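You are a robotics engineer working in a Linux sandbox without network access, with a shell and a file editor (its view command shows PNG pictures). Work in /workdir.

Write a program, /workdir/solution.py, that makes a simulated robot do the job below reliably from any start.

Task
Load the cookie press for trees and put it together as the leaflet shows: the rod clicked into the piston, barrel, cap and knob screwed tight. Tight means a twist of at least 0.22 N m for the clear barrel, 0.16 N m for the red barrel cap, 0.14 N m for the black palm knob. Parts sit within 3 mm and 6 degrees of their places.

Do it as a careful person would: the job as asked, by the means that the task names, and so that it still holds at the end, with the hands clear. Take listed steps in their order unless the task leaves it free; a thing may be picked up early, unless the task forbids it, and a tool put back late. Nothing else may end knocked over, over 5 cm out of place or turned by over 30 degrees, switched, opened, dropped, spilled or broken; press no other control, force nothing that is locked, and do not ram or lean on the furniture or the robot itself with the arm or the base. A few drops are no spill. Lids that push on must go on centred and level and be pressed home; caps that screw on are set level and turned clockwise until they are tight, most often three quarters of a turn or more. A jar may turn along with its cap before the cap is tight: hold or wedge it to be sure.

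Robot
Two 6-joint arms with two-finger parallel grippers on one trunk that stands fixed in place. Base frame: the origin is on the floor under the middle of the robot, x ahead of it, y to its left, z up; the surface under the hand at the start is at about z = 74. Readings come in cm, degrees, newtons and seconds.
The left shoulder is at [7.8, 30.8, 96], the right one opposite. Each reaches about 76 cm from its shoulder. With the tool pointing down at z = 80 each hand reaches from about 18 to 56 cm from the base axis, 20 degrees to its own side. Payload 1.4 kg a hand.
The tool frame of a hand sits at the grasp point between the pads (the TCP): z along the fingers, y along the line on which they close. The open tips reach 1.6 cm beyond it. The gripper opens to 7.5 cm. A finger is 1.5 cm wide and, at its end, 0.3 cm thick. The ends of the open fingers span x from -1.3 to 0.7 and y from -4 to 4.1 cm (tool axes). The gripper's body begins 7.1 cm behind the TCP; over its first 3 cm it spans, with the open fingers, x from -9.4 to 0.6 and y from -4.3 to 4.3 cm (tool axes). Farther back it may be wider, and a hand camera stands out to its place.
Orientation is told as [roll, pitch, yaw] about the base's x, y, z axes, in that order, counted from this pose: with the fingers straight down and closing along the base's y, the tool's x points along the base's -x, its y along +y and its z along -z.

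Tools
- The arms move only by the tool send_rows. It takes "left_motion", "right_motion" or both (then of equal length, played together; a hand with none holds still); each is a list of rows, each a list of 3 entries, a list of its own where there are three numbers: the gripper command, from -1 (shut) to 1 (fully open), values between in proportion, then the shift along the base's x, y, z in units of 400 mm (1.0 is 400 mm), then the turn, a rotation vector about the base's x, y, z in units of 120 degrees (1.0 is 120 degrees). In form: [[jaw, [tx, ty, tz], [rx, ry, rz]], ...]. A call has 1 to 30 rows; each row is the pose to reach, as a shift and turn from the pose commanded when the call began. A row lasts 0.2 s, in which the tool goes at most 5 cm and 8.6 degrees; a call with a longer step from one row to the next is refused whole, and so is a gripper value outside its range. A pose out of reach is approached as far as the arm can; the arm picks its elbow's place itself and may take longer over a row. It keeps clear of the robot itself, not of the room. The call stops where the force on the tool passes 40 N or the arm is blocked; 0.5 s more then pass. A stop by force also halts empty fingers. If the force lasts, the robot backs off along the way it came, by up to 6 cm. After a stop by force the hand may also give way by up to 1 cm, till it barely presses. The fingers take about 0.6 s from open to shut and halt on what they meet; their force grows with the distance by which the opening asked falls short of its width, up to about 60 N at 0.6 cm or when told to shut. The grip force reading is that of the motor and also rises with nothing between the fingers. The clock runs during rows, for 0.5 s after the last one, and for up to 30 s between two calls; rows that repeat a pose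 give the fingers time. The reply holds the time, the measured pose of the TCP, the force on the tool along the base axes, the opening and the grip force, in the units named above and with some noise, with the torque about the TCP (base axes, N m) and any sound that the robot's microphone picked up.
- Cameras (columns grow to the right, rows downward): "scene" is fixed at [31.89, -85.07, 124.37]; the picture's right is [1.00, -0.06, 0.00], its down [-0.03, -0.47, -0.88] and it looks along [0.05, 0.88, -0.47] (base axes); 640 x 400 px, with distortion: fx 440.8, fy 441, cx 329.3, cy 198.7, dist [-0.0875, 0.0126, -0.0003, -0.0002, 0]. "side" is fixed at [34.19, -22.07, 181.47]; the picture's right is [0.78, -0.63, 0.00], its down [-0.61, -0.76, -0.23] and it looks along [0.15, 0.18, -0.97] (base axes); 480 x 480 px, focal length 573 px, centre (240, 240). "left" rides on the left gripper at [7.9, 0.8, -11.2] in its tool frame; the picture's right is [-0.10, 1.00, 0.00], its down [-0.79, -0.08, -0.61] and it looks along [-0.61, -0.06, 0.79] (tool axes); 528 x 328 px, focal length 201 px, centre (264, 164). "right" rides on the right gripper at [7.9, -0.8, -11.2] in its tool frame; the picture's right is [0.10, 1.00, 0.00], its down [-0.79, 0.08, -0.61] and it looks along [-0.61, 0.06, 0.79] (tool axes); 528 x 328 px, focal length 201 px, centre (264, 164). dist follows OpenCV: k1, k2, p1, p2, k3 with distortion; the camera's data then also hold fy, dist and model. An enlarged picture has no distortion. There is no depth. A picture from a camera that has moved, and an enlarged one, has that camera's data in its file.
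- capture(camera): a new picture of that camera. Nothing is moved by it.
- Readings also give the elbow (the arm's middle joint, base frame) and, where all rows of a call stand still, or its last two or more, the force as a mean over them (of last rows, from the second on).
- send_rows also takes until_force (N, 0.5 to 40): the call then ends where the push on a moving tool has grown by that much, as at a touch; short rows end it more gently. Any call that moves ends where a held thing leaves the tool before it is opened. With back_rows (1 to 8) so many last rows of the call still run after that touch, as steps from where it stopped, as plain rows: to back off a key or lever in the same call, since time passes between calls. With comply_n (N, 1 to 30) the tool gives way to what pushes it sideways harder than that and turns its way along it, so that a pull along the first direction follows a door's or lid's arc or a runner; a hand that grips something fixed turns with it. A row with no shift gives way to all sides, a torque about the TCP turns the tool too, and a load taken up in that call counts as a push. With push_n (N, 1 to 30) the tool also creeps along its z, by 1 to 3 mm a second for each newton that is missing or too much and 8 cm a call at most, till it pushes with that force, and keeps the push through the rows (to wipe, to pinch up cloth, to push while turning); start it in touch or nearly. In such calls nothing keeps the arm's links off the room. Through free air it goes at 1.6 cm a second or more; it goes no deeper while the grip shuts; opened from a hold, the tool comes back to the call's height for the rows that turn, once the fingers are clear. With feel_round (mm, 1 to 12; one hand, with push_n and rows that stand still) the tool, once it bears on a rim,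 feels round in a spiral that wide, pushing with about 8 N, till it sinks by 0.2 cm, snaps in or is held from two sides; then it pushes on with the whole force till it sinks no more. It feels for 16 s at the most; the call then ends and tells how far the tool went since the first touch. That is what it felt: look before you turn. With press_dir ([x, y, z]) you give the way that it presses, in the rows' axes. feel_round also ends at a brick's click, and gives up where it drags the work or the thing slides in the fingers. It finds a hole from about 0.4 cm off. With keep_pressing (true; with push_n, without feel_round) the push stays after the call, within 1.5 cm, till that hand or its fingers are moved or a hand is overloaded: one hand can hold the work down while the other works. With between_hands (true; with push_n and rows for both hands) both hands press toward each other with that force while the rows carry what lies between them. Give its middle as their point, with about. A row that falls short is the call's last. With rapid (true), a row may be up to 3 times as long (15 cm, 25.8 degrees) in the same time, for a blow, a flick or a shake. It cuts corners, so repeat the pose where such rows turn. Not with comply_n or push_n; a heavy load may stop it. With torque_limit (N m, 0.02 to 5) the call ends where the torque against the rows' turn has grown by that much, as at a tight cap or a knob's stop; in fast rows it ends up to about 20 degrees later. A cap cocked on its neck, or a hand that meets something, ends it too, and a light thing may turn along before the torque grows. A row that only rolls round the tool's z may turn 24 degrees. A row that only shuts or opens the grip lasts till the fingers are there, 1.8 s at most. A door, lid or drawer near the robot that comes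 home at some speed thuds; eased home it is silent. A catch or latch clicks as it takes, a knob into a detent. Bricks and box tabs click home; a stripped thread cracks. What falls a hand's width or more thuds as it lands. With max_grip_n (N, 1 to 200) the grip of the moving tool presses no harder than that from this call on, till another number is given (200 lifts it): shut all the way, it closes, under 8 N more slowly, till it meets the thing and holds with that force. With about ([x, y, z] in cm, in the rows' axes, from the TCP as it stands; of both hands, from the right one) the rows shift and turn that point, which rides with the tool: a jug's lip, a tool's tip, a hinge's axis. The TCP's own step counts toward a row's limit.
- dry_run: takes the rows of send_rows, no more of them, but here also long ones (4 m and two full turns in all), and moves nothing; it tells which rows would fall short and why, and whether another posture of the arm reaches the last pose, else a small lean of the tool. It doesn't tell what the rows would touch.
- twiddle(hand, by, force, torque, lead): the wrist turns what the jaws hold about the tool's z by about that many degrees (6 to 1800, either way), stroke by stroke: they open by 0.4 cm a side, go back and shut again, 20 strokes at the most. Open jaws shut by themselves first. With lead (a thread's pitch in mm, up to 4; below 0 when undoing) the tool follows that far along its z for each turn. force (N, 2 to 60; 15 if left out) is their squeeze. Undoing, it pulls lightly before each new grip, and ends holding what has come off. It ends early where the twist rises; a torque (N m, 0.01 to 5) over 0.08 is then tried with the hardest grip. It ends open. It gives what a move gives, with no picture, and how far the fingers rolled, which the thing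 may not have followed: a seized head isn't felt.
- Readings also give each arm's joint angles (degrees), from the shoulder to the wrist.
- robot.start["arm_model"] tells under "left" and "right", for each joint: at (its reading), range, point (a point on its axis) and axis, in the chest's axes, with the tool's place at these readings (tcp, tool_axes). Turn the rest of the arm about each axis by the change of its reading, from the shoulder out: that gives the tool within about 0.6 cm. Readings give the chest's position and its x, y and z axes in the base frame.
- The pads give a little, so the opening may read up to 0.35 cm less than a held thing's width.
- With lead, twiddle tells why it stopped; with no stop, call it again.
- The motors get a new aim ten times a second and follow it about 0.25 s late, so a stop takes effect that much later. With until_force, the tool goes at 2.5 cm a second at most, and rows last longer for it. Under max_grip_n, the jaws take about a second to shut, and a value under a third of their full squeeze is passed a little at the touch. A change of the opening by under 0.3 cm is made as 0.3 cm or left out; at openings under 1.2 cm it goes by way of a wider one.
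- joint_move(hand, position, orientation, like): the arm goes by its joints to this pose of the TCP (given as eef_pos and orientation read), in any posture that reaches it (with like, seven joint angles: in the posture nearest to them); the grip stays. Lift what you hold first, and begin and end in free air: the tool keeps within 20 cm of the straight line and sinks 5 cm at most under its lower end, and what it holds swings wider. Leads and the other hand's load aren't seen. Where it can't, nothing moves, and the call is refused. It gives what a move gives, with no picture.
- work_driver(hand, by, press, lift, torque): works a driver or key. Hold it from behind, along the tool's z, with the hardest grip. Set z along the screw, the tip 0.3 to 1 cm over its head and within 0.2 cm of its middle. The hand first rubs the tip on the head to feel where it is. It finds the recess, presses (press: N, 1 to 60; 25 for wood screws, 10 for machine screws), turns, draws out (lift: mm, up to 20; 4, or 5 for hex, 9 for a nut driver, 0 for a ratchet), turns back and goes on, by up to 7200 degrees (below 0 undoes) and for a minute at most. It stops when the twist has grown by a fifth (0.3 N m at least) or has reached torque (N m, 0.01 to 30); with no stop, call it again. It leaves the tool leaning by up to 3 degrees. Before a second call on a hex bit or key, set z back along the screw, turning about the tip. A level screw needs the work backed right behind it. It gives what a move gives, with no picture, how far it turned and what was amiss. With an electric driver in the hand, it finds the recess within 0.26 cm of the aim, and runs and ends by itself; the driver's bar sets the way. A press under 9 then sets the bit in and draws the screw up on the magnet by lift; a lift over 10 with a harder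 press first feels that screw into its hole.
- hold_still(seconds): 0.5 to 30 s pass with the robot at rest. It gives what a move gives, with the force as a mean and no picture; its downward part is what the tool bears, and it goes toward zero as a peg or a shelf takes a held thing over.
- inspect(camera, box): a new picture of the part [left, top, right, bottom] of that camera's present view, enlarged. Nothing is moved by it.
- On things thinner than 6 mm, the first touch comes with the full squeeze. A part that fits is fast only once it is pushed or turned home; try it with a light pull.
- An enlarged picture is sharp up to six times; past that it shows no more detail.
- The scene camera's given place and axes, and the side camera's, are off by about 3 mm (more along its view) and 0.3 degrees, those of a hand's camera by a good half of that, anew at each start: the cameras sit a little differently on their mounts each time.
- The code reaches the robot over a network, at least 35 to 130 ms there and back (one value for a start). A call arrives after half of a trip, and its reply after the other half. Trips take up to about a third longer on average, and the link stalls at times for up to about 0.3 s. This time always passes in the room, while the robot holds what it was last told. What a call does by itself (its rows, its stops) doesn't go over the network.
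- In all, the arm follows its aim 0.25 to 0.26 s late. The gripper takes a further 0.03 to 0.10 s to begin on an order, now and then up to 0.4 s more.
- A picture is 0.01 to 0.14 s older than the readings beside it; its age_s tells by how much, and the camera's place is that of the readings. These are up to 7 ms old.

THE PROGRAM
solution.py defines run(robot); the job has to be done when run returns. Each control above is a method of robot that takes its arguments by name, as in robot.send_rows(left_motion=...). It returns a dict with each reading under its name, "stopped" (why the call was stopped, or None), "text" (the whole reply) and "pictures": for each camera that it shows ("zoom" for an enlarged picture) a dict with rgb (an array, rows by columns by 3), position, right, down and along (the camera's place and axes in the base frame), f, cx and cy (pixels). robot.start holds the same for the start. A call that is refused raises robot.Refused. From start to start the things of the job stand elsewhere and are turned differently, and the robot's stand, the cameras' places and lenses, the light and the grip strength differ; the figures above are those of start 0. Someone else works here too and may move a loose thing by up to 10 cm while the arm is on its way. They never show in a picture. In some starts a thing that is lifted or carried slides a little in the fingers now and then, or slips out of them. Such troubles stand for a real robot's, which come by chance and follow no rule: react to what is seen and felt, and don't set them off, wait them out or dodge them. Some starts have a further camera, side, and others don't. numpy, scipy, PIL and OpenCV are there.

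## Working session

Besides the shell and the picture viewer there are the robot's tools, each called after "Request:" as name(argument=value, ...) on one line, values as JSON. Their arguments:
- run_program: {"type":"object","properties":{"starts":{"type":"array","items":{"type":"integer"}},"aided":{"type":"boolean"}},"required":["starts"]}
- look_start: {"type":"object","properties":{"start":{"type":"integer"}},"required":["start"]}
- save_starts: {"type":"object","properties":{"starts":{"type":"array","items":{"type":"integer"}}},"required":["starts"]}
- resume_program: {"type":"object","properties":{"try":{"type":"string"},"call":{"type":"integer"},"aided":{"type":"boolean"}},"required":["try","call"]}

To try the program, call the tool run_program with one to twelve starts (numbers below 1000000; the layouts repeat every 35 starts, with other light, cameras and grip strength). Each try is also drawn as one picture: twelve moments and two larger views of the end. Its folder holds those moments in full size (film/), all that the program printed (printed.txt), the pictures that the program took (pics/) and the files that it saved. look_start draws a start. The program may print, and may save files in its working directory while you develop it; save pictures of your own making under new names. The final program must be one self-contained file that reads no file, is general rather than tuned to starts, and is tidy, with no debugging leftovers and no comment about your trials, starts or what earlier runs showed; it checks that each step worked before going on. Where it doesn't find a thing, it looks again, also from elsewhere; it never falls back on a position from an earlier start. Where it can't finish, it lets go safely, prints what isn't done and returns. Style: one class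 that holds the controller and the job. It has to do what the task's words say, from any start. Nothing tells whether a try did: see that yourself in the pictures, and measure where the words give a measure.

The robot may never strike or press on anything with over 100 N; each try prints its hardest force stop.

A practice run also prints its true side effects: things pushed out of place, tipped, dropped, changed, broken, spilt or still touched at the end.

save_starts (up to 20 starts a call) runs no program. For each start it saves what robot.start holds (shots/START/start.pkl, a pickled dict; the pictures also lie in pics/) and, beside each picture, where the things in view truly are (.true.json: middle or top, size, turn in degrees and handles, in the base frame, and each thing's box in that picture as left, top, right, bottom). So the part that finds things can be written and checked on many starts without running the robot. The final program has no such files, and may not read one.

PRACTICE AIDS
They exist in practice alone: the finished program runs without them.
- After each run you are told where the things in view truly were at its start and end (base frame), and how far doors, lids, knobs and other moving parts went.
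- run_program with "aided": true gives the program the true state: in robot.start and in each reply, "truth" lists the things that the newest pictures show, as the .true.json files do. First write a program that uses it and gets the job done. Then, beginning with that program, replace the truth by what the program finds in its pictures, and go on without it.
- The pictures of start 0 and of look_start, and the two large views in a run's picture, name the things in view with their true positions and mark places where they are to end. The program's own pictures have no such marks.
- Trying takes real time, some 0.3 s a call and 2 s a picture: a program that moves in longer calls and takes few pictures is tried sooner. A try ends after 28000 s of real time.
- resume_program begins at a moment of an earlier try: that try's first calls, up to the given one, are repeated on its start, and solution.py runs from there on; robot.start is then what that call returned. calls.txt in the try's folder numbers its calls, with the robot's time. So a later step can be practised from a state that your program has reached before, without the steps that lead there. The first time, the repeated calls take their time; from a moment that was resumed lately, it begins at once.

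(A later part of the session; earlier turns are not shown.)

```bash
cd /workdir; cat src/p5a_route.py src/p5b_find.py; cat dev.py; cat ed.py; cat t9.py
```

```text
    # ---- keeping clear

    def carried(self, hand, opening=None):
        """The spheres of a gripper and of what it holds, in the tool's frame."""
        back = invert(self.pose(hand))
        load = [body_spheres(SHAPES[name], compose(back, self.pose(name))) for name in self.stack(hand)]
        return np.vstack([hand_spheres(self.arms[hand].opening if opening is None else opening)] + load)

    def clearance(self, hand, path, carried, ignore=()):
        """The least gap that the arm leaves to its surroundings at each of these joint readings."""
        centres, radii = arm_spheres(self.arms[hand], path, carried)
        gaps = np.minimum(2 * (centres[..., 2] - radii - TABLE_Z), 6)
        solids = [bulk(SHAPES[name], self.pose(name)) for name in self.parts()
                  if name not in ignore and self.root(name) != hand]
        for solid in solids + [TORSO]:
            reach = np.linalg.norm(solid.half) + 5 + radii
            near = np.square(centres - solid.centre).sum(-1) < reach ** 2
            gaps[near] = np.minimum(gaps[near], distance(solid, centres[near]) - radii[near.nonzero()[1]])
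        other = other_hand(hand)
        if other in ignore:
            return gaps.min(1)
        spheres = arm_spheres(self.arms[other], self.arms[other].angles[None],
                              hand_spheres(self.arms[other].opening))
        return np.minimum(gaps.min(1), gaps_to(spheres, centres, radii))

    def leeway(self, hand, angles, spare):
        """How far joint readings stay from the ends of their ranges and of the reach, in degrees."""
        low, high = self.arms[hand].limits.T
        return np.minimum(np.minimum(angles - low, high - angles).min(-1) / DEG, 6 * (spare - 0.4))

    def route(self, hand, goal):
        """The joint readings on a short way to the goal that keeps well clear of everything."""
        arm, start = self.arms[hand], self.pose(hand)
        low, high = arm.limits.T + [[3 * DEG], [-3 * DEG]]
        low[2] = 15 * DEG
        carried, end = self.carried(hand), self.line(hand, goal, goal, 1)[0]
        best = None
        for lift, inward in ((None, 0), (0, 0), (4, 0), (8, 0), (13, 0), (19, 0), (6, 8), (13, 8),
                             (20, 8), (13, 16), (24, 16)):
            stops = [arm.angles, end]
            if lift is not None:
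                height = max(start[0][2], goal[0][2]) + lift
                tops = [shifted(pose, (height - pose[0][2]) * UP
                                + inward * unit((arm.foot - pose[0]) * [1, 1, 0]))
                        for pose in (start, goal)]
                over = np.vstack([self.line(hand, start, tops[0], 4)[1:],
                                  self.line(hand, tops[1], goal, 4)[:-1]])
                stops[1:1] = np.clip(over, low, high)
            path = np.vstack([np.linspace(a, b, int(abs(b - a).max() / (2.5 * DEG)) + 1, endpoint=False)
                              for a, b in zip(stops, stops[1:])] + [end])
            gaps = self.clearance(hand, path, carried)
            gone = np.r_[0, np.cumsum(np.linalg.norm(np.diff(linkage(arm, path).p, axis=0), axis=1))]
            wanted = np.minimum(np.minimum(gaps[0] + gone / 4, gaps[-1] + (gone[-1] - gone) / 4), 3)
            lack = np.maximum(wanted - gaps, 0).max()
            cost = gone[-1] + 40 * lack + 1000 * (gaps.min() < min(0.5, gaps[0] - 0.1, gaps[-1] - 0.1))
            if best is None or cost < best[0]:
                best = cost, path
            if lack < 0.05:
                break
        if best[0] > 1000:
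            raise Trouble(f"the {hand} arm finds no free way")
        return best[1]

    def travel(self, hand, goal):
        pace = 3.5 if self.arms[hand].held else 4.7
        if not self.follow(hand, self.route(hand, goal), pace):
            raise Trouble(f"the {hand} arm was stopped on its way")

    def park(self, hand):
        """Takes an idle hand out of the way, to its own side."""
        home = station(hand, *HOME)
        if np.linalg.norm(self.pose(hand)[0] - home[0]) > 4:
            self.travel(hand, home)

    def retreat(self, hand):
        """Backs a hand away from whatever is round its fingers."""
        p, R = self.pose(hand)
        if R[2, 2] > -0.6 and not self.arms[hand].held and self.gap_at(p) < 1 and p[2] > TABLE_Z + 5:
            return self.shift(hand, -7 * R[:, 2])
        spheres = self.carried(hand)
        lowest = p[2] + (spheres[:, :3] @ R[2] - spheres[:, 3]).min()
        near = [bulk(SHAPES[name], self.pose(name)) for name in self.parts()
                if self.root(name) != hand and not SHAPES[name].flat]
        tops = [solid.centre[2] + solid.half[0] * np.hypot(*solid.axes[:2, 2]) + solid.half[1] * abs(solid.axes[2, 2])
                for solid in near if np.linalg.norm((solid.centre - p)[:2]) < 6]
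        rise = max(tops + [TABLE_Z + 2]) + 2 - lowest
        return rise < 0.5 or self.shift(hand, rise * UP)

    # ---- finding things

    def gap_at(self, points, ignore=()):
        """How far each point is from the nearest thing."""
        return np.min([distance(bulk(SHAPES[name], self.pose(name)), points)
                       for name in self.parts() if name not in ignore] + [distance(TORSO, points)], 0)

    def suppose(self, view, name, centre, R, slack):
        """Tracks a thing or its stack afresh, as showing in the picture where this place of its
        middle would. The slack tells how far it may be from resting level there."""
        shape, root = SHAPES[name], self.root(name)
        pose = centre - R[:, 2] * shape.height / 2, R
        if root != name:
            p, R_root = compose(pose, compose(invert(self.pose(name)), self.pose(root)))
            pose = p, turn(turn_vector(R_root))
        self.add(root, None, pose, [6, 6, 0.03 + slack, 0.004 + slack / 4, 0.004 + slack / 4, 0.1])
        across = along(centre - view.pose[0])[:, :2].T
        rows = across @ (lever(R[:, 2] * shape.height / 2) @ self.relation(name, view.camera))[:3]
        self.correct(rows, np.zeros(2), np.eye(2) * (1 if shape.flat else 0.4) ** 2)

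    def rating(self, view, name, guess):
        """How well a guess at a thing's place fits a picture."""
        self.suppose(view, name, *guess)
        fit = self.fit(view, name)
        self.forget(self.root(name))
        return 0 if fit is None or fit.match < 0.35 else fit.support - fit.surprise / 200 - 0.08 * guess[2]

    def hints(self, name):
        """Where other things suggest that the middle of this one is, and how it is turned."""
        known, hints = self.parts(), []
        if name in FITS and name in self.last_seen and FITS[name].guide in self.stack("ring"):
            hints.append((self.on_axis(FITS[name].guide, FITS[name].seat + SHAPES[name].height / 2), np.eye(3)))
        if name == "rod" and "holder" in known:
            hints.append((self.on_axis("holder", 6.1), np.eye(3)))
        for end in ("star", "heart") if name == "rack" and "disc" in known else ():
            if end in known:
                centre = np.r_[self.pose("disc")[0][:2], TABLE_Z + 0.3]
                x, y, _ = self.pose(end)[0] - centre
                hints.append((centre, turn(np.arctan2(y, x) * UP)))
        return hints

    def seek(self, view, name):
        """Searches a picture for a thing whose place is unknown, and takes a closer look."""
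        shape, eye = SHAPES[name], self.pose(view.camera)[0]
        last = None if name in self.fallen else self.last_seen.get(self.root(name))
        hubs, reach = ([arm.foot for arm in self.arms.values()], 76) if last is None else ([last], 16)

        def usable(centres):
            away = np.min([np.hypot(*(centres - hub)[:, :2].T) for hub in hubs], 0)
            plausible = (away < reach) & (unit(eye - centres)[:, 2] > 0.15) | shape.flat
            return plausible & ~self.hidden(eye, centres, name) & (self.gap_at(centres) > shape.half.min() / 2)

        view.pose = self.pose(view.camera)
        if self.root(name) == name:
            guesses = sightings(view, shape, rests(name, name in self.fallen), usable) + self.hints(name)
        else:
            height = self.height(name, self.root(name)) + shape.height / 2
            guesses = sightings(view, shape, [(height, np.eye(3))], usable)
        ratings = [self.rating(view, name, (*guess, 0)) for guess in guesses]
        for k in np.argsort(ratings)[:-3:-1]:
            if ratings[k] < 0.3:
                break
            centre, R = guesses[k]
            self.suppose(view, name, centre, R, 0.5)
            close = self.close_up(view.camera.split()[0], name) or view
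            variants = [(centre, R, 0), (centre, R, 1)][:2 - shape.flat]
            if name == "rod" and R[2, 2] < 0.5:
                variants.append((centre, R * [1, -1, -1], 0))
            scores = [self.rating(close, name, variant) for variant in variants]
            if max(scores) > 0.55:
                self.suppose(view, name, *variants[np.argmax(scores)])
                if self.measure(close, name):
                    return
                self.forget(self.root(name))

    def scan(self, camera):
        """Measures the things in a camera's view, and seeks those whose places are unknown."""
        view = self.snap(camera)
        roots = [name for name in self.parts() if self.root(name) == name != "rack"]
        for root in roots:
            self.loosen(root, [0.03, 0.03, 0, 0, 0, 0])
        fits = {name: self.fit(view, name) for root in roots for name in self.stack(root)}
        clearest = sorted(filter(fits.get, fits), key=lambda name: -fits[name].support * fits[name].share)
        seen = {name: self.measure(view, name) for name in clearest}
        gone = {root: self.pose(root) for root in roots
                if missed([seen.get(name) for name in self.stack(root)])
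                and missed([self.look(camera, name) for name in self.stack(root)])}
        for root in gone:
            self.lose(root)
        for name in SHAPES:
            if name not in self.parts():
                self.seek(view, name)
        for root in gone.keys() - self.parts():
            self.add(root, None, gone[root], [0.2, 0.2, 0.05, 0.01, 0.01, 0.02])
        if camera in HANDS and list(seen.values()).count(True) > 1:
            view.pose = self.pose(view.camera)
            self.table |= framed(view, GRID) & tinted(sample(view.colours, project(view, GRID)), "table")

    def vantages(self, lookouts):
        """Moves the hands from one lookout to the next, and yields each camera as it is ready."""
        for hand in HANDS:
            self.park(hand)
        yield "scene"
        for hand in HANDS:
            for lookout in lookouts:
                goal = station(hand, *lookout)
                if self.clearance(hand, joint_readings(self.arms[hand], *goal)[0][None], self.carried(hand)) > 2:
                    self.travel(hand, goal)
                    yield hand
            self.park(hand)

    def find(self, name):
        """Looks for a thing until its place is known: from where the cameras are, then from elsewhere."""
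        if name in self.parts():
            return
        for cameras in (CAMERAS, self.vantages(LOOKOUTS), self.vantages(LOOKOUTS[::-1])):
            for camera in cameras:
                self.scan(camera)
                if name in self.parts():
                    return
            self.fallen.add(name)
        raise Trouble(f"the {name} is nowhere to be seen")

    def free_spots(self, name, count):
        """Some places on the table, the best first, with room to set a part down and take it again."""
        rest = self.stack(name)
        own = np.min([distance(bulk(SHAPES[part], self.pose(part)), GRID) for part in rest], 0) < 2
        inland = ndimage.distance_transform_edt(ndimage.binary_closing(self.table | own, np.ones((2, 2))))
        room = np.minimum(self.gap_at(GRID + UP, rest), self.gap_at(GRID + 7 * UP, rest) - 2)
        near, far = np.sort([np.linalg.norm((GRID - arm.foot)[..., :2], axis=2)
                             for arm in self.arms.values()], 0)
        stretch = (np.maximum(near - 37, 0) + np.maximum(far - 43, 0) + far / 10
                   + 2 * np.maximum(29 - GRID[..., 0], 0))
        merit = np.minimum(room, 9) + np.minimum(inland, 7) - 0.7 * stretch
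        merit[(inland < SHAPES[name].radius + 1.5) | (room < SHAPES[name].radius + 1.5)] = -np.inf
        spots = []
        while len(spots) < count and merit.max() > -np.inf:
            spots.append(GRID.reshape(-1, 3)[merit.argmax()])
            merit[np.linalg.norm(GRID - spots[-1], axis=2) < 5] = -np.inf
        return spots
import os
os.environ.setdefault('OPENBLAS_NUM_THREADS','1')
import pickle,time,sys,traceback
import numpy as np, cv2
cv2.setNumThreads(1)
import press
from press import *
np.set_printoptions(precision=2,suppress=True,linewidth=170)
NAMES={'foot ring':'ring','green tree disc':'disc','dough log':'dough','white piston':'piston','orange stop collar':'collar','clear barrel':'barrel','steel rod':'rod','red barrel cap':'cap','black palm knob':'knob','yellow star disc':'star','pink heart disc':'heart','white coaster':'coaster','leaflet':'leaflet'}
def truth_pose(t):
    S=SHAPES[NAMES[t['name']]]; c=np.array(t['centre'],float)
    if t['tilt']>45: ax=heading(np.radians(t['yaw']))
    else: ax=UP; c[2]=t['foot_top_z'][0]+S.height/2
    return c-ax*S.height/2,along(ax)
T0=time.time(); LIMIT=[50]
class TimeUp(Exception): pass
class Proxy:
    def __init__(s,robot,n=0):
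        s.r=robot; s.start=robot.start; s.Refused=robot.Refused; s.n=n; s.f=open('log.txt','w',buffering=1); s.truth={}; s.t=robot.start.get('time_s',0)
        s.keep(robot.start)
    def keep(s,r):
        for t in r.get('truth') or []: s.truth[NAMES.get(t['name'],t['name'])]=t
    def log(s,*a): print(*a,file=s.f)
    def __getattr__(s,name):
        def call(**kw):
            if time.time()-T0>60*LIMIT[0]: raise TimeUp()
            try: r=getattr(s.r,name)(**kw)
            except s.Refused as e:
                s.log('REFUSED',name,e); raise
            s.n+=1; s.keep(r); s.t=r.get('time_s',s.t)
            if name not in('capture','inspect'):
                h=kw.get('hand') or ('left' if 'left_motion' in kw else 'right')
                m=kw.get(h+'_motion'); o={k:v for k,v in kw.items() if 'motion' not in k}
                extra={k:v for k,v in r.items() if not k.startswith(('left_','right_','chest')) and 'allow' not in k and k not in('text','pictures','truth','time_s','stopped','stops so far')}
                if h+'_eef_pos' in r:
                    s.log('#%d t%.0f %s %s'%(s.n,s.t,name[:4],h[0]),('n%d j%.2f d%s'%(len(m),m[-1][0],np.array(m[-1][1])*40) if m else ''),o or '','p',r[h+'_eef_pos'],'F',r[h+'_contact_force'],'T',r[h+'_wrist_torque'],'w',r[h+'_gripper_width'],'g',r[h+'_grasp_force'],r['stopped'] or '',extra or '')
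                if os.environ.get('VERB') or s.__dict__.get('verbose'): s.log('    TEXT',[l for l in r['text'].split('\n') if not l.startswith(('left','right','chest','time_s','truth'))])
            return r
        return call
class Dev(press.CookiePress):
    overlays=True
    def __init__(s,robot):
        super().__init__(Proxy(robot)); os.makedirs('ov',exist_ok=True)
    @classmethod
    def resume(cls,robot,path):
        s=cls.__new__(cls); d=pickle.load(open(path,'rb')); n=d.pop('_n'); s.__dict__.update(d); s.robot=Proxy(robot,n); os.makedirs('ov',exist_ok=True)
        for k,f in s.frames.items(): f.shape=f.shape and SHAPES.get(k)
        return s
    def log(s,*a): s.robot.log(*a)
    def checkpoint(s,tag,quiet=False):
        d={k:v for k,v in s.__dict__.items() if k not in('robot','last_fit')}; d['_n']=s.robot.n
        pickle.dump(d,open('ck_%s.pkl'%tag,'wb')); s.log('CHECKPOINT',tag,'call',s.robot.n)
    def from_truth(s):
        for n,t in s.robot.truth.items():
            if n in SHAPES and n!='leaflet': s.add(n,None,truth_pose(t),[.06,.06,.02,.002,.002,.02])
        if 'rod' in s.frames: s.add('holder',None,(s.pose('rod')[0]-.6*UP,np.eye(3)),[.1,.1,.02,.002,.002,.02])
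    def rest(s,name,p,R,doubt): s.add(name,None,(p,R),[doubt,doubt,.03,.004,.004,doubt/5*(abs(R[2,2])<.5)])
    def show(s,name):
        p,R=s.pose(name); t=s.robot.truth.get(name); c=p+R[:,2]*SHAPES[name].height/2
        return '%s c%s tilt %.1f'%(name,c,angle_between(R[:,2],UP)/DEG)+(' true %s tilt %s yaw %s'%(t['centre'],t['tilt'],t['yaw']) if t else '')
    def draw(s,view,names,tag):
        im=view.rgb.copy(); view.pose=s.pose(view.camera)
        for name in names:
            pose=s.pose(name); e=visible_outline(view,SHAPES[name],pose,lambda p:s.hidden(view.pose[0],p,name),260)
            for x,y in np.round(project(view,e.points@pose[1].T+pose[0])).astype(int): im[y:y+1,x:x+1]=(0,255,0) if name!='disc' else (255,0,255)
        cv2.putText(im,tag,(3,im.shape[0]-6),0,.45,(255,255,0),1)
        cv2.imwrite('ov/%03d_%s.png'%(s.robot.n,names[0] if names else 'x'),im[...,::-1])
    def fit(s,view,name):
        s.last_fit=super().fit(view,name); return s.last_fit
    def measure(s,view,name):
        t=time.process_time(); ok=super().measure(view,name); f=s.last_fit
        if f is None: return ok
        tag='%s %s '%(view.camera[:5],name)+('none' if f is None else 'sup %.2f sur %.0f m%.1f sh%.1f'%(f.support,f.surprise,f.match,f.share))+('' if ok else ' REJECT')
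        s.log('  @%d'%s.robot.n,tag,'' if f is None else 'd%s r%s'%(f.motion[:3],f.motion[3:]/DEG),s.show(name),'%.2fs'%(time.process_time()-t))
        if s.overlays:
            old=s.frames[name].pose
            if not ok and f is not None:
                base=s.pose(s.frames[name].parent); s.frames[name].pose=compose(invert(base),nudged(s.pose(name),f.motion))
            s.draw(view,[name],tag); s.frames[name].pose=old
        return ok
def tool(yaw,tilt=0):
    return turn(UP*yaw*DEG)@turn([0,-tilt*DEG,0])@TOOL_DOWN
class Job(Dev):
    """the production job with logs and a checkpoint before each step"""
    def attempt(s,title,step,*a):
        k=s.__dict__.setdefault('k',0); s.checkpoint('%d'%k,quiet=True); s.log('STEP',k,title,'t%.0f wall %.0f'%(s.robot.t,(time.time()-T0)/60)); s.k=k+1
        def logged(*a):
            try: step(*a)
            except (Trouble,s.robot.Refused) as e:
                s.log('TROUBLE',e,'|',' < '.join('%s:%d'%(f.name,f.lineno) for f in traceback.extract_tb(e.__traceback__)[:0:-1])); raise
        return super().attempt(title,logged,*a)
    def steps(s):
        return super().steps()[s.__dict__.get('k',0):s.__dict__.get('until',99)]
    def take(s,name,plan):
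        s.log('TAKE',name,plan.hand,'merit %.1f'%plan.merit,'tool z',(s.pose(name)[1]@plan.grip[1])[:,2]); super().take(name,plan)
    def regrip(s,hand,name,spin):
        s.log('REGRIP',name,hand,'%.0f'%(spin/DEG)); super().regrip(hand,name,spin)
        T=s.robot.truth
        if T: s.log('  YAWS',*['%s y%s z%s xy%s|'%(n,T[n]['yaw'],T[n]['foot_top_z'][0],T[n]['centre'][:2]) for n in (name,THREADS[name].base) if n in T],'est h %.2f'%s.height(name,THREADS[name].base))
    def forget(s,name):
        if sys._getframe(1).f_code.co_name not in('rating','seek'): s.log('FORGET',name,sys._getframe(1).f_code.co_name)
        super().forget(name)
    def set_down(s,hand,goal):
        s.log('SETDOWN',s.arms[hand].held,hand,goal[0],goal[1][:,2]); super().set_down(hand,goal)
    def mind_ends(s):
        s.log('ENDS h %.2f'%s.height('barrel','ring'),s.show('barrel')); super().mind_ends()
    def wiggle(s,hand,fit,depth):
        s.log('WIGGLE',s.arms[hand].held,'h %.2f'%s.height(s.arms[hand].held,fit.guide)); r=super().wiggle(hand,fit,depth); s.log('WIGGLED',r,'h %.2f'%s.height(s.arms[hand].held,fit.guide)); return r
    def tighten(s,hand,name,arc):
        s.log('TIGHTEN',name); r=super().tighten(hand,name,arc); s.log('TIGHTENED',name,r); return r
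    def play(s,hand,poses,start,**o):
        r=super().play(hand,poses,start,**o); a=s.arms[hand]; e=linkage(a,a.aim).p-a.read[0]
        if not r: s.log('SHORT',[l for l in s.reading['text'].split('\n') if not l.startswith(('left','right','chest','time_s','truth'))][:3])
        if np.linalg.norm(e)>1.3+np.linalg.norm(a.force)/3: s.log('STALE',hand,e,a.force)
        return r
    def fetch(s,name,goal):
        s.log('FETCH',name); return super().fetch(name,goal)
    def main(s):
        try: s.work()
        except Exception: s.log('CRASH',traceback.format_exc()); print('CRASH',traceback.format_exc()[-300:])
        s.log('END t%.0f calls %d'%(s.robot.t,s.robot.n))
def sub(f,a,b,n=1):
    f='/workdir/src/'+{1:'p1_head',2:'p2_fit',3:'p3_space',4:'p4_core',5:'p5a_route',55:'p5b_find',6:'p6_grasp',7:'p7_job'}[f]+'.py'
    s=open(f).read(); assert s.count(a)>=1,(f,a); assert n!=1 or s.count(a)==1,('many',f,a); open(f,'w').write(s.replace(a,b))
def method(f,name,new):
    import re
    f='/workdir/src/'+{1:'p1_head',2:'p2_fit',3:'p3_space',4:'p4_core',5:'p5a_route',55:'p5b_find',6:'p6_grasp',7:'p7_job'}[f]+'.py'
    s=open(f).read(); m=re.search(r'^( *)def %s\(.*\n(?:(?:\1 .*)?\n)*'%name,s,re.M); assert m,name
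    body=m[0]; tail=body[len(body.rstrip('\n')):]
    open(f,'w').write(s[:m.start()]+(new.strip('\n')+tail if new else '')+s[m.end():])
from dev import *
import json,glob
class Fake:
    Refused=RuntimeError
    def __init__(s,k):
        s.start=pickle.load(open('/workdir/shots/%d/start.pkl'%k,'rb')); T={}
        for f in glob.glob('/workdir/shots/%d/pics/*.true.json'%k):
            j=json.load(open(f))
            for t in (j if isinstance(j,list) else j['things']): T[t['name']]=t
        s.start['truth']=list(T.values())
def world(k):
    os.makedirs('/tmp/w',exist_ok=True); os.chdir('/tmp/w'); s=Dev(Fake(k)); s.from_truth()
    for c,R in s.hints('rack')[:1] if k!=3 else [(np.array([39,41,74.3]),turn(UP*np.pi/2))]: s.rest('rack',c-.3*UP,R,.1)
    P=np.array([s.pose(n)[0] for n in s.parts()]); s.table[:]=GRID[...,0]>min(P[:,0].min()-5,29)
    for h in HANDS: s.arms[h].angles=joint_readings(s.arms[h],*station(h,*HOME))[0]
    return s
if __name__=='__main__':
  for k in eval(sys.argv[1]):
    s=world(k); out=[]; t=time.time()
    site=s.free_spots('ring',1)[0]
    def how(name,goal):
        if name not in s.parts(): return name+'?'
        fit=FITS[name]; plan=s.choose(name,s.pose(name),fit.good,[goal])
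        if plan: return '' if plan.merit>3.5 else '%s:%s%.1f'%(name,plan.hand[0],plan.merit)
        spots=[(q,3,[]) for q in s.layovers(name) if s.onward(name,q,goal)>-np.inf]
        plan=s.choose(name,s.pose(name),fit.spare,spots[:6])
        return '%s:VIA%s'%(name,plan.hand[0]) if plan else name.upper()+':NONE%s'%s.pose(name)[0][:2].round()
    out.append(how('ring',((site,np.eye(3)),3,[]))); s.rest('ring',site,np.eye(3),.1)
    for name in ('disc','barrel','dough','piston','rod','cap','collar','knob'):
        fit=FITS[name]; depth=fit.seat if fit.rim is None else max(fit.seat,fit.rim-SHAPES[name].height+1)
        out.append(how(name,((s.on_axis(fit.guide,depth),np.eye(3)),fit.entry+2.5-depth,[p for p in s.stack('ring') if p!='rod'])))
        s.join(name,*((THREADS[name].base,THREADS[name].seat) if name in THREADS else (fit.guide,fit.seat)),.05)
        if name in THREADS:
            p=best(p for h in HANDS for p in s.turning_plans(h,name)); out.append('%s%.0f'%(p.hand[0],np.ptp(p.arc)/DEG)+('(%.1f)'%p.merit) if p else name+':NOTURN')
    print(k,site[:2],*[o for o in out if o],flush=True)
```

```bash
cd /workdir; cat src/p1_head.py
```

```text
"""Loads the cookie press for trees and puts it together as its leaflet shows.

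Lengths are in cm and angles in radians unless a name says otherwise. A pose is a pair (p, R).
Every part is a body of revolution, with p in the middle of its foot and R[:, 2] along its axis.
One Kalman filter holds the poses of the parts and the errors of arms and cameras. It is fed by
fitting the parts' outlines to pictures, and all motion is planned in its corrected frame.
"""
import re
from types import SimpleNamespace as Record

import cv2
import numpy as np
from scipy import ndimage
from scipy.spatial import ConvexHull, cKDTree
from scipy.spatial.transform import Rotation

DEG = np.pi / 180
UP = np.array([0.0, 0.0, 1.0])
TOOL_DOWN = np.diag([-1.0, 1.0, -1.0])
HANDS = ("left", "right")
CAMERAS = HANDS + ("scene",)
TABLE_Z = 74.0
FULL_OPENING = 7.5
TIP = 1.6  # how far the fingertips reach beyond the TCP


class Trouble(Exception):
    """A step did not work out."""


# ---------------------------------------------------------------- geometry

def unit(v):
    v = np.asarray(v, float)
    return v / np.maximum(np.linalg.norm(v, axis=-1, keepdims=True), 1e-12)


def dot(a, b):
    return (a * b).sum(-1)


def wrap(angle):
    return (angle + np.pi) % (2 * np.pi) - np.pi


def turn(vector):
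    return Rotation.from_rotvec(vector).as_matrix()


def turn_vector(R):
    return Rotation.from_matrix(R).as_rotvec()


def skew(v):
    return np.array([[0, -v[2], v[1]], [v[2], 0, -v[0]], [-v[1], v[0], 0]])


def swing(a, b):
    """The smallest rotation that takes direction a to direction b."""
    axis = np.cross(a, b)
    return turn(unit(axis) * np.arctan2(np.linalg.norm(axis), a @ b))


def angle_between(a, b):
    return np.arctan2(np.linalg.norm(np.cross(a, b)), a @ b)


def heading(angle):
    return np.stack([np.cos(angle), np.sin(angle), np.zeros_like(angle)], -1)


def along(axis):
    """Some frame whose z lies along the axis."""
    z = unit(axis)
    x = unit(np.cross([0, 1, 0] if abs(z[1]) < 0.9 else [1, 0, 0], z))
    return np.stack([x, np.cross(z, x), z], 1)


def compose(a, b):
    return a[0] + a[1] @ b[0], a[1] @ b[1]


def invert(a):
    return -a[1].T @ a[0], a[1].T


def blend(a, b, share):
    return a[0] + share * (b[0] - a[0]), turn(share * turn_vector(b[1] @ a[1].T)) @ a[1]


def shifted(pose, shift):
    return pose[0] + shift, pose[1]


def turned(pose, centre, R):
    return centre + R @ (pose[0] - centre), R @ pose[1]


def lever(arm):
    """Maps the small motion (shift, turn) of a frame to that of a point at the end of the arm."""
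    M = np.eye(6)
    M[:3, 3:] = -skew(arm)
    return M


def both(R):
    return np.kron(np.eye(2), R)


# ---------------------------------------------------------------- the gripper

def slab(*sections):
    """Face planes of the convex block through the sections (z, x from, x to, y from, y to)."""
    corners = [(x, y, z) for z, x0, x1, y0, y1 in sections for x in (x0, x1) for y in (y0, y1)]
    return np.unique(ConvexHull(corners).equations.round(6), axis=0)


FINGER = slab((1.75, -0.8, 0.9, -0.12, 0.45), (-5, -9.4, 1, -0.12, 2.3), (-7.1, -9.4, 1, -0.12, 2.3))
PALM = slab((-6.8, -9.6, 0.8, -5.5, 5.5), (-10, -9.6, 0.8, -5.5, 5.5))
WRIST = slab((-10, -7.6, -1.2, -3.2, 3.2), (-28, -9, 0, -4.5, 4.5))


def pierced(block, points, eye):
    """Which lines from the points to the eye pass through the convex block."""
    start = points @ block[:, :3].T + block[:, 3]
    slope = (eye @ block[:, :3].T + block[:, 3]) - start
    meet = -start / np.where(abs(slope) < 1e-9, 1e-9, slope)
    enter = np.where(slope < 0, meet, 0).max(1)
    leave = np.where(slope >= 0, meet, 1).min(1)
    return np.maximum(enter, 0) < np.minimum(leave, 1)


# ---------------------------------------------------------------- the things on the table

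def solid(profile, rims, sides, tint):
    """A body of revolution. The profile lists (radius, height) round its cross section; rims
    are the corners that show as circles, sides the segments that show as outlines."""
    profile = np.array(profile, float)
    radius, height = profile.max(0)
    cells = np.zeros((int(height / 0.02) + 3, int(radius / 0.02) + 3), np.uint8)
    cv2.fillPoly(cells, [np.round(profile / 0.02 + [0, 1]).astype(np.int32)], 1)
    if tint == "clear":
        cells[55:-55] = 0  # only the threads at its ends hide what is behind them
    return Record(flat=False, profile=profile, rims=rims, sides=sides, tint=tint, radius=radius,
                  height=height, half=np.array([radius, height / 2]),
                  girth=2 * np.pi * profile[rims, 0].sum() + 2 * height,
                  cells=cv2.erode(cells, np.ones((5, 5), np.uint8)) > 0)


def board(length, width, height, tint):
    x, y = length / 2, width / 2
    return Record(flat=True, tint=tint, height=height, half=np.array([x, y, height / 2]),
                  girth=2 * (length + width), block=slab((0, -x, x, -y, y), (height, -x, x, -y, y)),
                  corners=np.array([(x, y, height), (-x, y, height), (-x, -y, height), (x, -y, height)]))


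DISC = [(0, 0), (2.45, 0), (2.535, 0.11), (2.53, 0.3), (0, 0.3)]
SHAPES = {
    "leaflet": board(42.1, 30.25, 0.3, "white"),
    "coaster": solid([(0, 0), (4.1, 0), (4.183, 0.2), (4.2, 0.52), (4.1, 0.7), (0, 0.7)],
                     [2, 3], [], "white"),
    "cap": solid([(2.6, 0), (2.97, 0), (3, 1.2), (2.9, 1.6), (0.646, 2.1), (0.646, 1.3),
                  (2.6, 1.3)], [1, 2, 3, 4], [1], "red"),
    "disc": solid(DISC, [2, 3], [], "green"),
    "star": solid(DISC, [2, 3], [], "yellow"),
    "heart": solid(DISC, [2, 3], [], "pink"),
    "rack": board(25, 6, 0.6, "wood"),
    "dough": solid([(0, 0), (1.85, 0), (2.1, 0.25), (2.1, 7.35), (1.85, 7.6), (0, 7.6)],
                   [1, 2, 3, 4], [2], "tan"),
    "holder": solid([(0, 0), (2.4, 0), (2.4, 3), (0.7, 3), (0.7, 0.6), (0, 0.6)],
                    [1, 2], [1], "wood"),
    "piston": solid([(0, 0), (2.15, 0), (2.23, 0.14), (2.23, 0.74), (2.15, 0.8), (1, 0.8),
                     (1, 2.2), (0.75, 2.2), (0.622, 2.08), (0.622, 0.8), (0, 0.8)],
                    [2, 3, 6, 8], [2, 5], "white"),
    "collar": solid([(0.635, 0), (1.105, 0), (1.105, 2.4), (0.75, 2.4), (0.635, 2.3)],
                    [1, 2, 4], [1], "orange"),
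    "knob": solid([(0, 0), (1.174, 0), (1.993, 1.32), (2.062, 1.98), (1.797, 2.617), (0, 2.9)],
                  [1, 2, 4], [1, 2, 3], "black"),
    "ring": solid([(2.126, 0), (2.9, 0), (2.9, 1.2), (2.97, 1.2), (2.97, 2.6), (2.7, 2.6),
                   (2.6, 2.45), (2.6, 1.2), (2.126, 1.2)], [4, 5, 8], [], "steel"),
    "barrel": solid([(2.35, 0), (2.57, 0), (2.57, 10), (2.35, 10)], [1, 2], [1], "clear"),
    "rod": solid([(0, 0), (0.6, 0), (0.6, 9.85), (0.395, 9.85), (0.395, 10.9), (0.3, 11), (0, 11)],
                 [1, 2, 4], [1, 3], "steel"),
}


def middle(shape, pose):
    return pose[0] + pose[1][:, 2] * shape.height / 2


def upended(shape, pose):
    """The same body in the same place, with its foot and its top changed over."""
    return pose[0] + pose[1][:, 2] * shape.height, pose[1] * [1, -1, -1]


def within(shape, points):
    """Which points, given in the frame of a body of revolution, lie inside it."""
    row = np.clip((points[..., 2] / 0.02 + 1.5).astype(int), 0, shape.cells.shape[0] - 1)
    column = (np.hypot(points[..., 0], points[..., 1]) / 0.02 + 0.5).astype(int)
    return shape.cells[row, np.minimum(column, shape.cells.shape[1] - 1)]


def blocked(shape, points, eye):
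    """Which points the thing hides from the eye, all in the thing's frame."""
    if shape.flat:
        return pierced(shape.block, points + 0.3 * unit(eye - points), eye)
    rays, reach = unit(eye - points), np.linalg.norm(shape.half)
    centre = shape.height / 2 * UP - points
    nearest = dot(centre, rays)
    near = np.flatnonzero((dot(centre, centre) - nearest ** 2 < reach ** 2) & (nearest > -reach))
    depth = nearest[near, None] + np.arange(-reach, reach, 0.1)
    inside = within(shape, points[near, None] + depth[..., None] * rays[near, None])
    hidden = np.zeros(len(points), bool)
    hidden[near] = (inside & (depth > 0.1)).any(1)
    return hidden


def stretch(start, end, step):
    """Points along a straight edge and their tangents."""
    count = max(1, int(np.linalg.norm(end - start) / step))
    shares = (np.arange(count)[:, None] + 0.5) / count
    return start + shares * (end - start), np.tile(unit(end - start), (count, 1))


def outline(shape, eye, step):
    """Points on the edges that the thing shows to the eye and their tangents, in its frame."""
    if shape.flat:
        edges = [stretch(a, b, step) for a, b in zip(shape.corners, np.roll(shape.corners, 1, 0))]
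        return [np.vstack(part) for part in zip(*edges)]
    edges = []
    for radius, height in shape.profile[shape.rims]:
        a = np.linspace(0, 2 * np.pi, max(12, int(2 * np.pi * radius / step)), endpoint=False)
        edges.append((radius * heading(a) + height * UP, heading(a + np.pi / 2)))
    for k in shape.sides:
        (r0, z0), (r1, z1) = shape.profile[k:k + 2]
        cosine = (r0 + (r1 - r0) * (eye[2] - z0) / (z1 - z0)) / max(np.hypot(*eye[:2]), 1e-6)
        for sign in (1, -1) if abs(cosine) < 1 else ():
            out = heading(np.arctan2(eye[1], eye[0]) + sign * np.arccos(cosine))
            edges.append(stretch(r0 * out + z0 * UP, r1 * out + z1 * UP, step))
    points, tangents = (np.vstack(part) for part in zip(*edges))
    seen = ~blocked(shape, points, eye) | (shape.tint == "clear")
    return points[seen], tangents[seen]


# ---------------------------------------------------------------- the arms' kinematics

def arm_geometry(model, chest):
    """Link lengths and joint limits, for joint angles as solve_joints counts them."""
    used = [0, 1, 3, 4, 5, 6]
    point, axis = np.array(model["point"])[used] + chest, np.array(model["axis"])[used]
    tcp, axes = np.array(model["tcp"]) + chest, turn(turn_vector(np.array(model["tool_axes"]).T))
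    wrist = point[5] + axis[5] * ((point[4] - point[5]) @ axis[5])
    arm = Record(foot=np.r_[point[0, :2], point[1, 2]], tcp=axes.T @ (tcp - wrist),
                 shoulder=np.linalg.norm((point[1] - point[0])[:2]),
                 upper=np.linalg.norm(point[2] - point[1]),
                 fore=np.linalg.norm(point[3] - point[2]),
                 drop=np.linalg.norm(wrist - point[3]))
    angles = solve_joints(arm, tcp, axes)[0]
    sign = np.sign(dot(linkage(arm, angles).axes, axis))
    ends = (np.array(model["range"])[used] - np.array(model["at"])[used, None]) * DEG
    arm.limits = np.sort(angles[:, None] + sign[:, None] * ends, axis=1)
    return arm


def solve_joints(arm, p, R):
    """Joint angles for one or many tool poses, and the reach that is left over."""
    z = R[..., 2]
    wrist = p - R @ arm.tcp - arm.foot
    azimuth = np.arctan2(wrist[..., 1], wrist[..., 0])
    out, hinge = heading(azimuth), heading(azimuth + np.pi / 2)
    side_axis = unit(np.cross(z, hinge))
    drop = np.cross(hinge, side_axis)
    span = wrist - arm.drop * drop - arm.shoulder * out
    length = np.linalg.norm(span, axis=-1)
    cosine = (length ** 2 - arm.upper ** 2 - arm.fore ** 2) / (2 * arm.upper * arm.fore)
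    elbow = np.arccos(np.clip(cosine, -1, 1))
    shoulder = (np.arctan2(dot(span, out), span[..., 2])
                - np.arctan2(arm.fore * np.sin(elbow), arm.upper + arm.fore * np.cos(elbow)))
    pitch = wrap(np.arctan2(dot(drop, out), drop[..., 2]) - shoulder - elbow)
    side = np.arctan2(dot(z, np.cross(side_axis, drop)), dot(z, drop))
    roll = np.arctan2(dot(R[..., 1], side_axis), dot(R[..., 1], np.cross(side_axis, z)))
    return np.stack([azimuth, shoulder, elbow, pitch, side, roll], -1), arm.upper + arm.fore - length


def linkage(arm, angles):
    """The tool pose, and each joint's axis and a point on it, for one or many sets of angles."""
    a = [angles[..., k, None] for k in range(6)]
    out, hinge = heading(angles[..., 0]), heading(angles[..., 0] + np.pi / 2)

    def link(angle):
        return np.sin(angle) * out + np.cos(angle) * UP

    foot = arm.foot + 0 * out
    shoulder = foot + arm.shoulder * out
    elbow = shoulder + arm.upper * link(a[1])
    knuckle = elbow + arm.fore * link(a[1] + a[2])
    drop = link(a[1] + a[2] + a[3])
    wrist = knuckle + arm.drop * drop
    side_axis = np.cross(drop, hinge)
    z = np.cos(a[4]) * drop + np.sin(a[4]) * np.cross(side_axis, drop)
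    y = np.cos(a[5]) * np.cross(side_axis, z) + np.sin(a[5]) * side_axis
    R = np.stack([np.cross(y, z), y, z], -1)
    return Record(p=wrist + R @ arm.tcp, R=R,
                  axes=np.stack([UP + 0 * out, hinge, hinge, hinge, side_axis, z], -2),
                  points=np.stack([foot, shoulder, elbow, knuckle, wrist, wrist], -2))


def weight_torques(chain):
    """Roughly what the arm's own weight puts on each joint, in N m."""
    _, shoulder, elbow, knuckle, wrist, _ = np.moveaxis(chain.points, -2, 0)
    loads = [(1, 12, (shoulder + elbow) / 2), (2, 10, (elbow + knuckle) / 2),
             (3, 5, wrist), (5, 8, wrist + 4.6 * chain.R[..., 2])]
    return sum(dot(np.cross(at[..., None, :] - chain.points, -UP), chain.axes)
               * (np.arange(6) <= last) * newtons / 100 for last, newtons, at in loads)


# An arm's errors: offset, sag per N m and play of each joint, then shift and turn of its foot.
PLAY = np.array([0.1, 0.1, 0.15, 0.25, 0.25, 0.3]) * DEG
ARM_SPREAD = np.r_[np.array([0.8, 0.8, 0.8, 3, 3, 3]) * DEG,
                   np.array([0, 0.05, 0.08, 0.4, 0.6, 0.1]) * DEG,
                   PLAY, [0.5] * 3, [0.25 * DEG] * 3]
ARM_TYPICAL = np.r_[np.zeros(6), np.array([0, 0.07, 0.1, 0.8, 1.3, 0]) * DEG, np.zeros(12)]


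def joint_errors(arm, angles):
    torques = weight_torques(linkage(arm, angles))
    return arm.error[:6] + arm.error[6:12] * torques + arm.error[12:18], torques


def true_tool(arm, angles):
    """Where the tool truly is at these joint readings, and how the arm's errors move it."""
    errors, torques = joint_errors(arm, angles)
    chain = linkage(arm, angles + errors)
    pose = shifted(turned((chain.p, chain.R), arm.foot, turn(arm.error[21:])), arm.error[18:21])
    joints = np.vstack([np.cross(chain.axes, chain.p - chain.points).T, chain.axes.T])
    return pose, np.hstack([joints, joints * torques, joints, lever(chain.p - arm.foot)])


def joint_readings(arm, p, R):
    """What the joints read when the tool truly is at one or many poses, and the spare reach."""
    back = turn(-arm.error[21:])
    true, spare = solve_joints(arm, (p - arm.error[18:21] - arm.foot) @ back.T + arm.foot, back @ R)
    return true - joint_errors(arm, true - joint_errors(arm, true)[0])[0], spare


GIVE = np.array([0.72, 0.79, 0.82, 6.5, 7, 5.7]) * DEG  # how far each joint yields per N m


def pressing(arm, angles, force, torque=np.zeros(3)):
    """The joint readings to ask for so that the tool, held up at these, exerts a force and a torque."""
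    chain = linkage(arm, angles)
    return angles + GIVE * (np.cross(chain.axes, chain.p[..., None, :] - chain.points) @ force / 100
                            + chain.axes @ torque)


def within_reach(arm, p, R):
    """Joint readings for many tool poses, with the tool leant outwards where the wrist needs that."""
    for _ in range(15):
        angles = joint_readings(arm, p, R)[0]
        excess = np.clip(angles[:, 3:4] - arm.limits[3, 1] + 2 * DEG, 0, 10 * DEG)
        if not excess.any():
            break
        R = turn(-0.3 * excess * heading(angles[:, 0] + np.pi / 2)) @ R
    return angles
```

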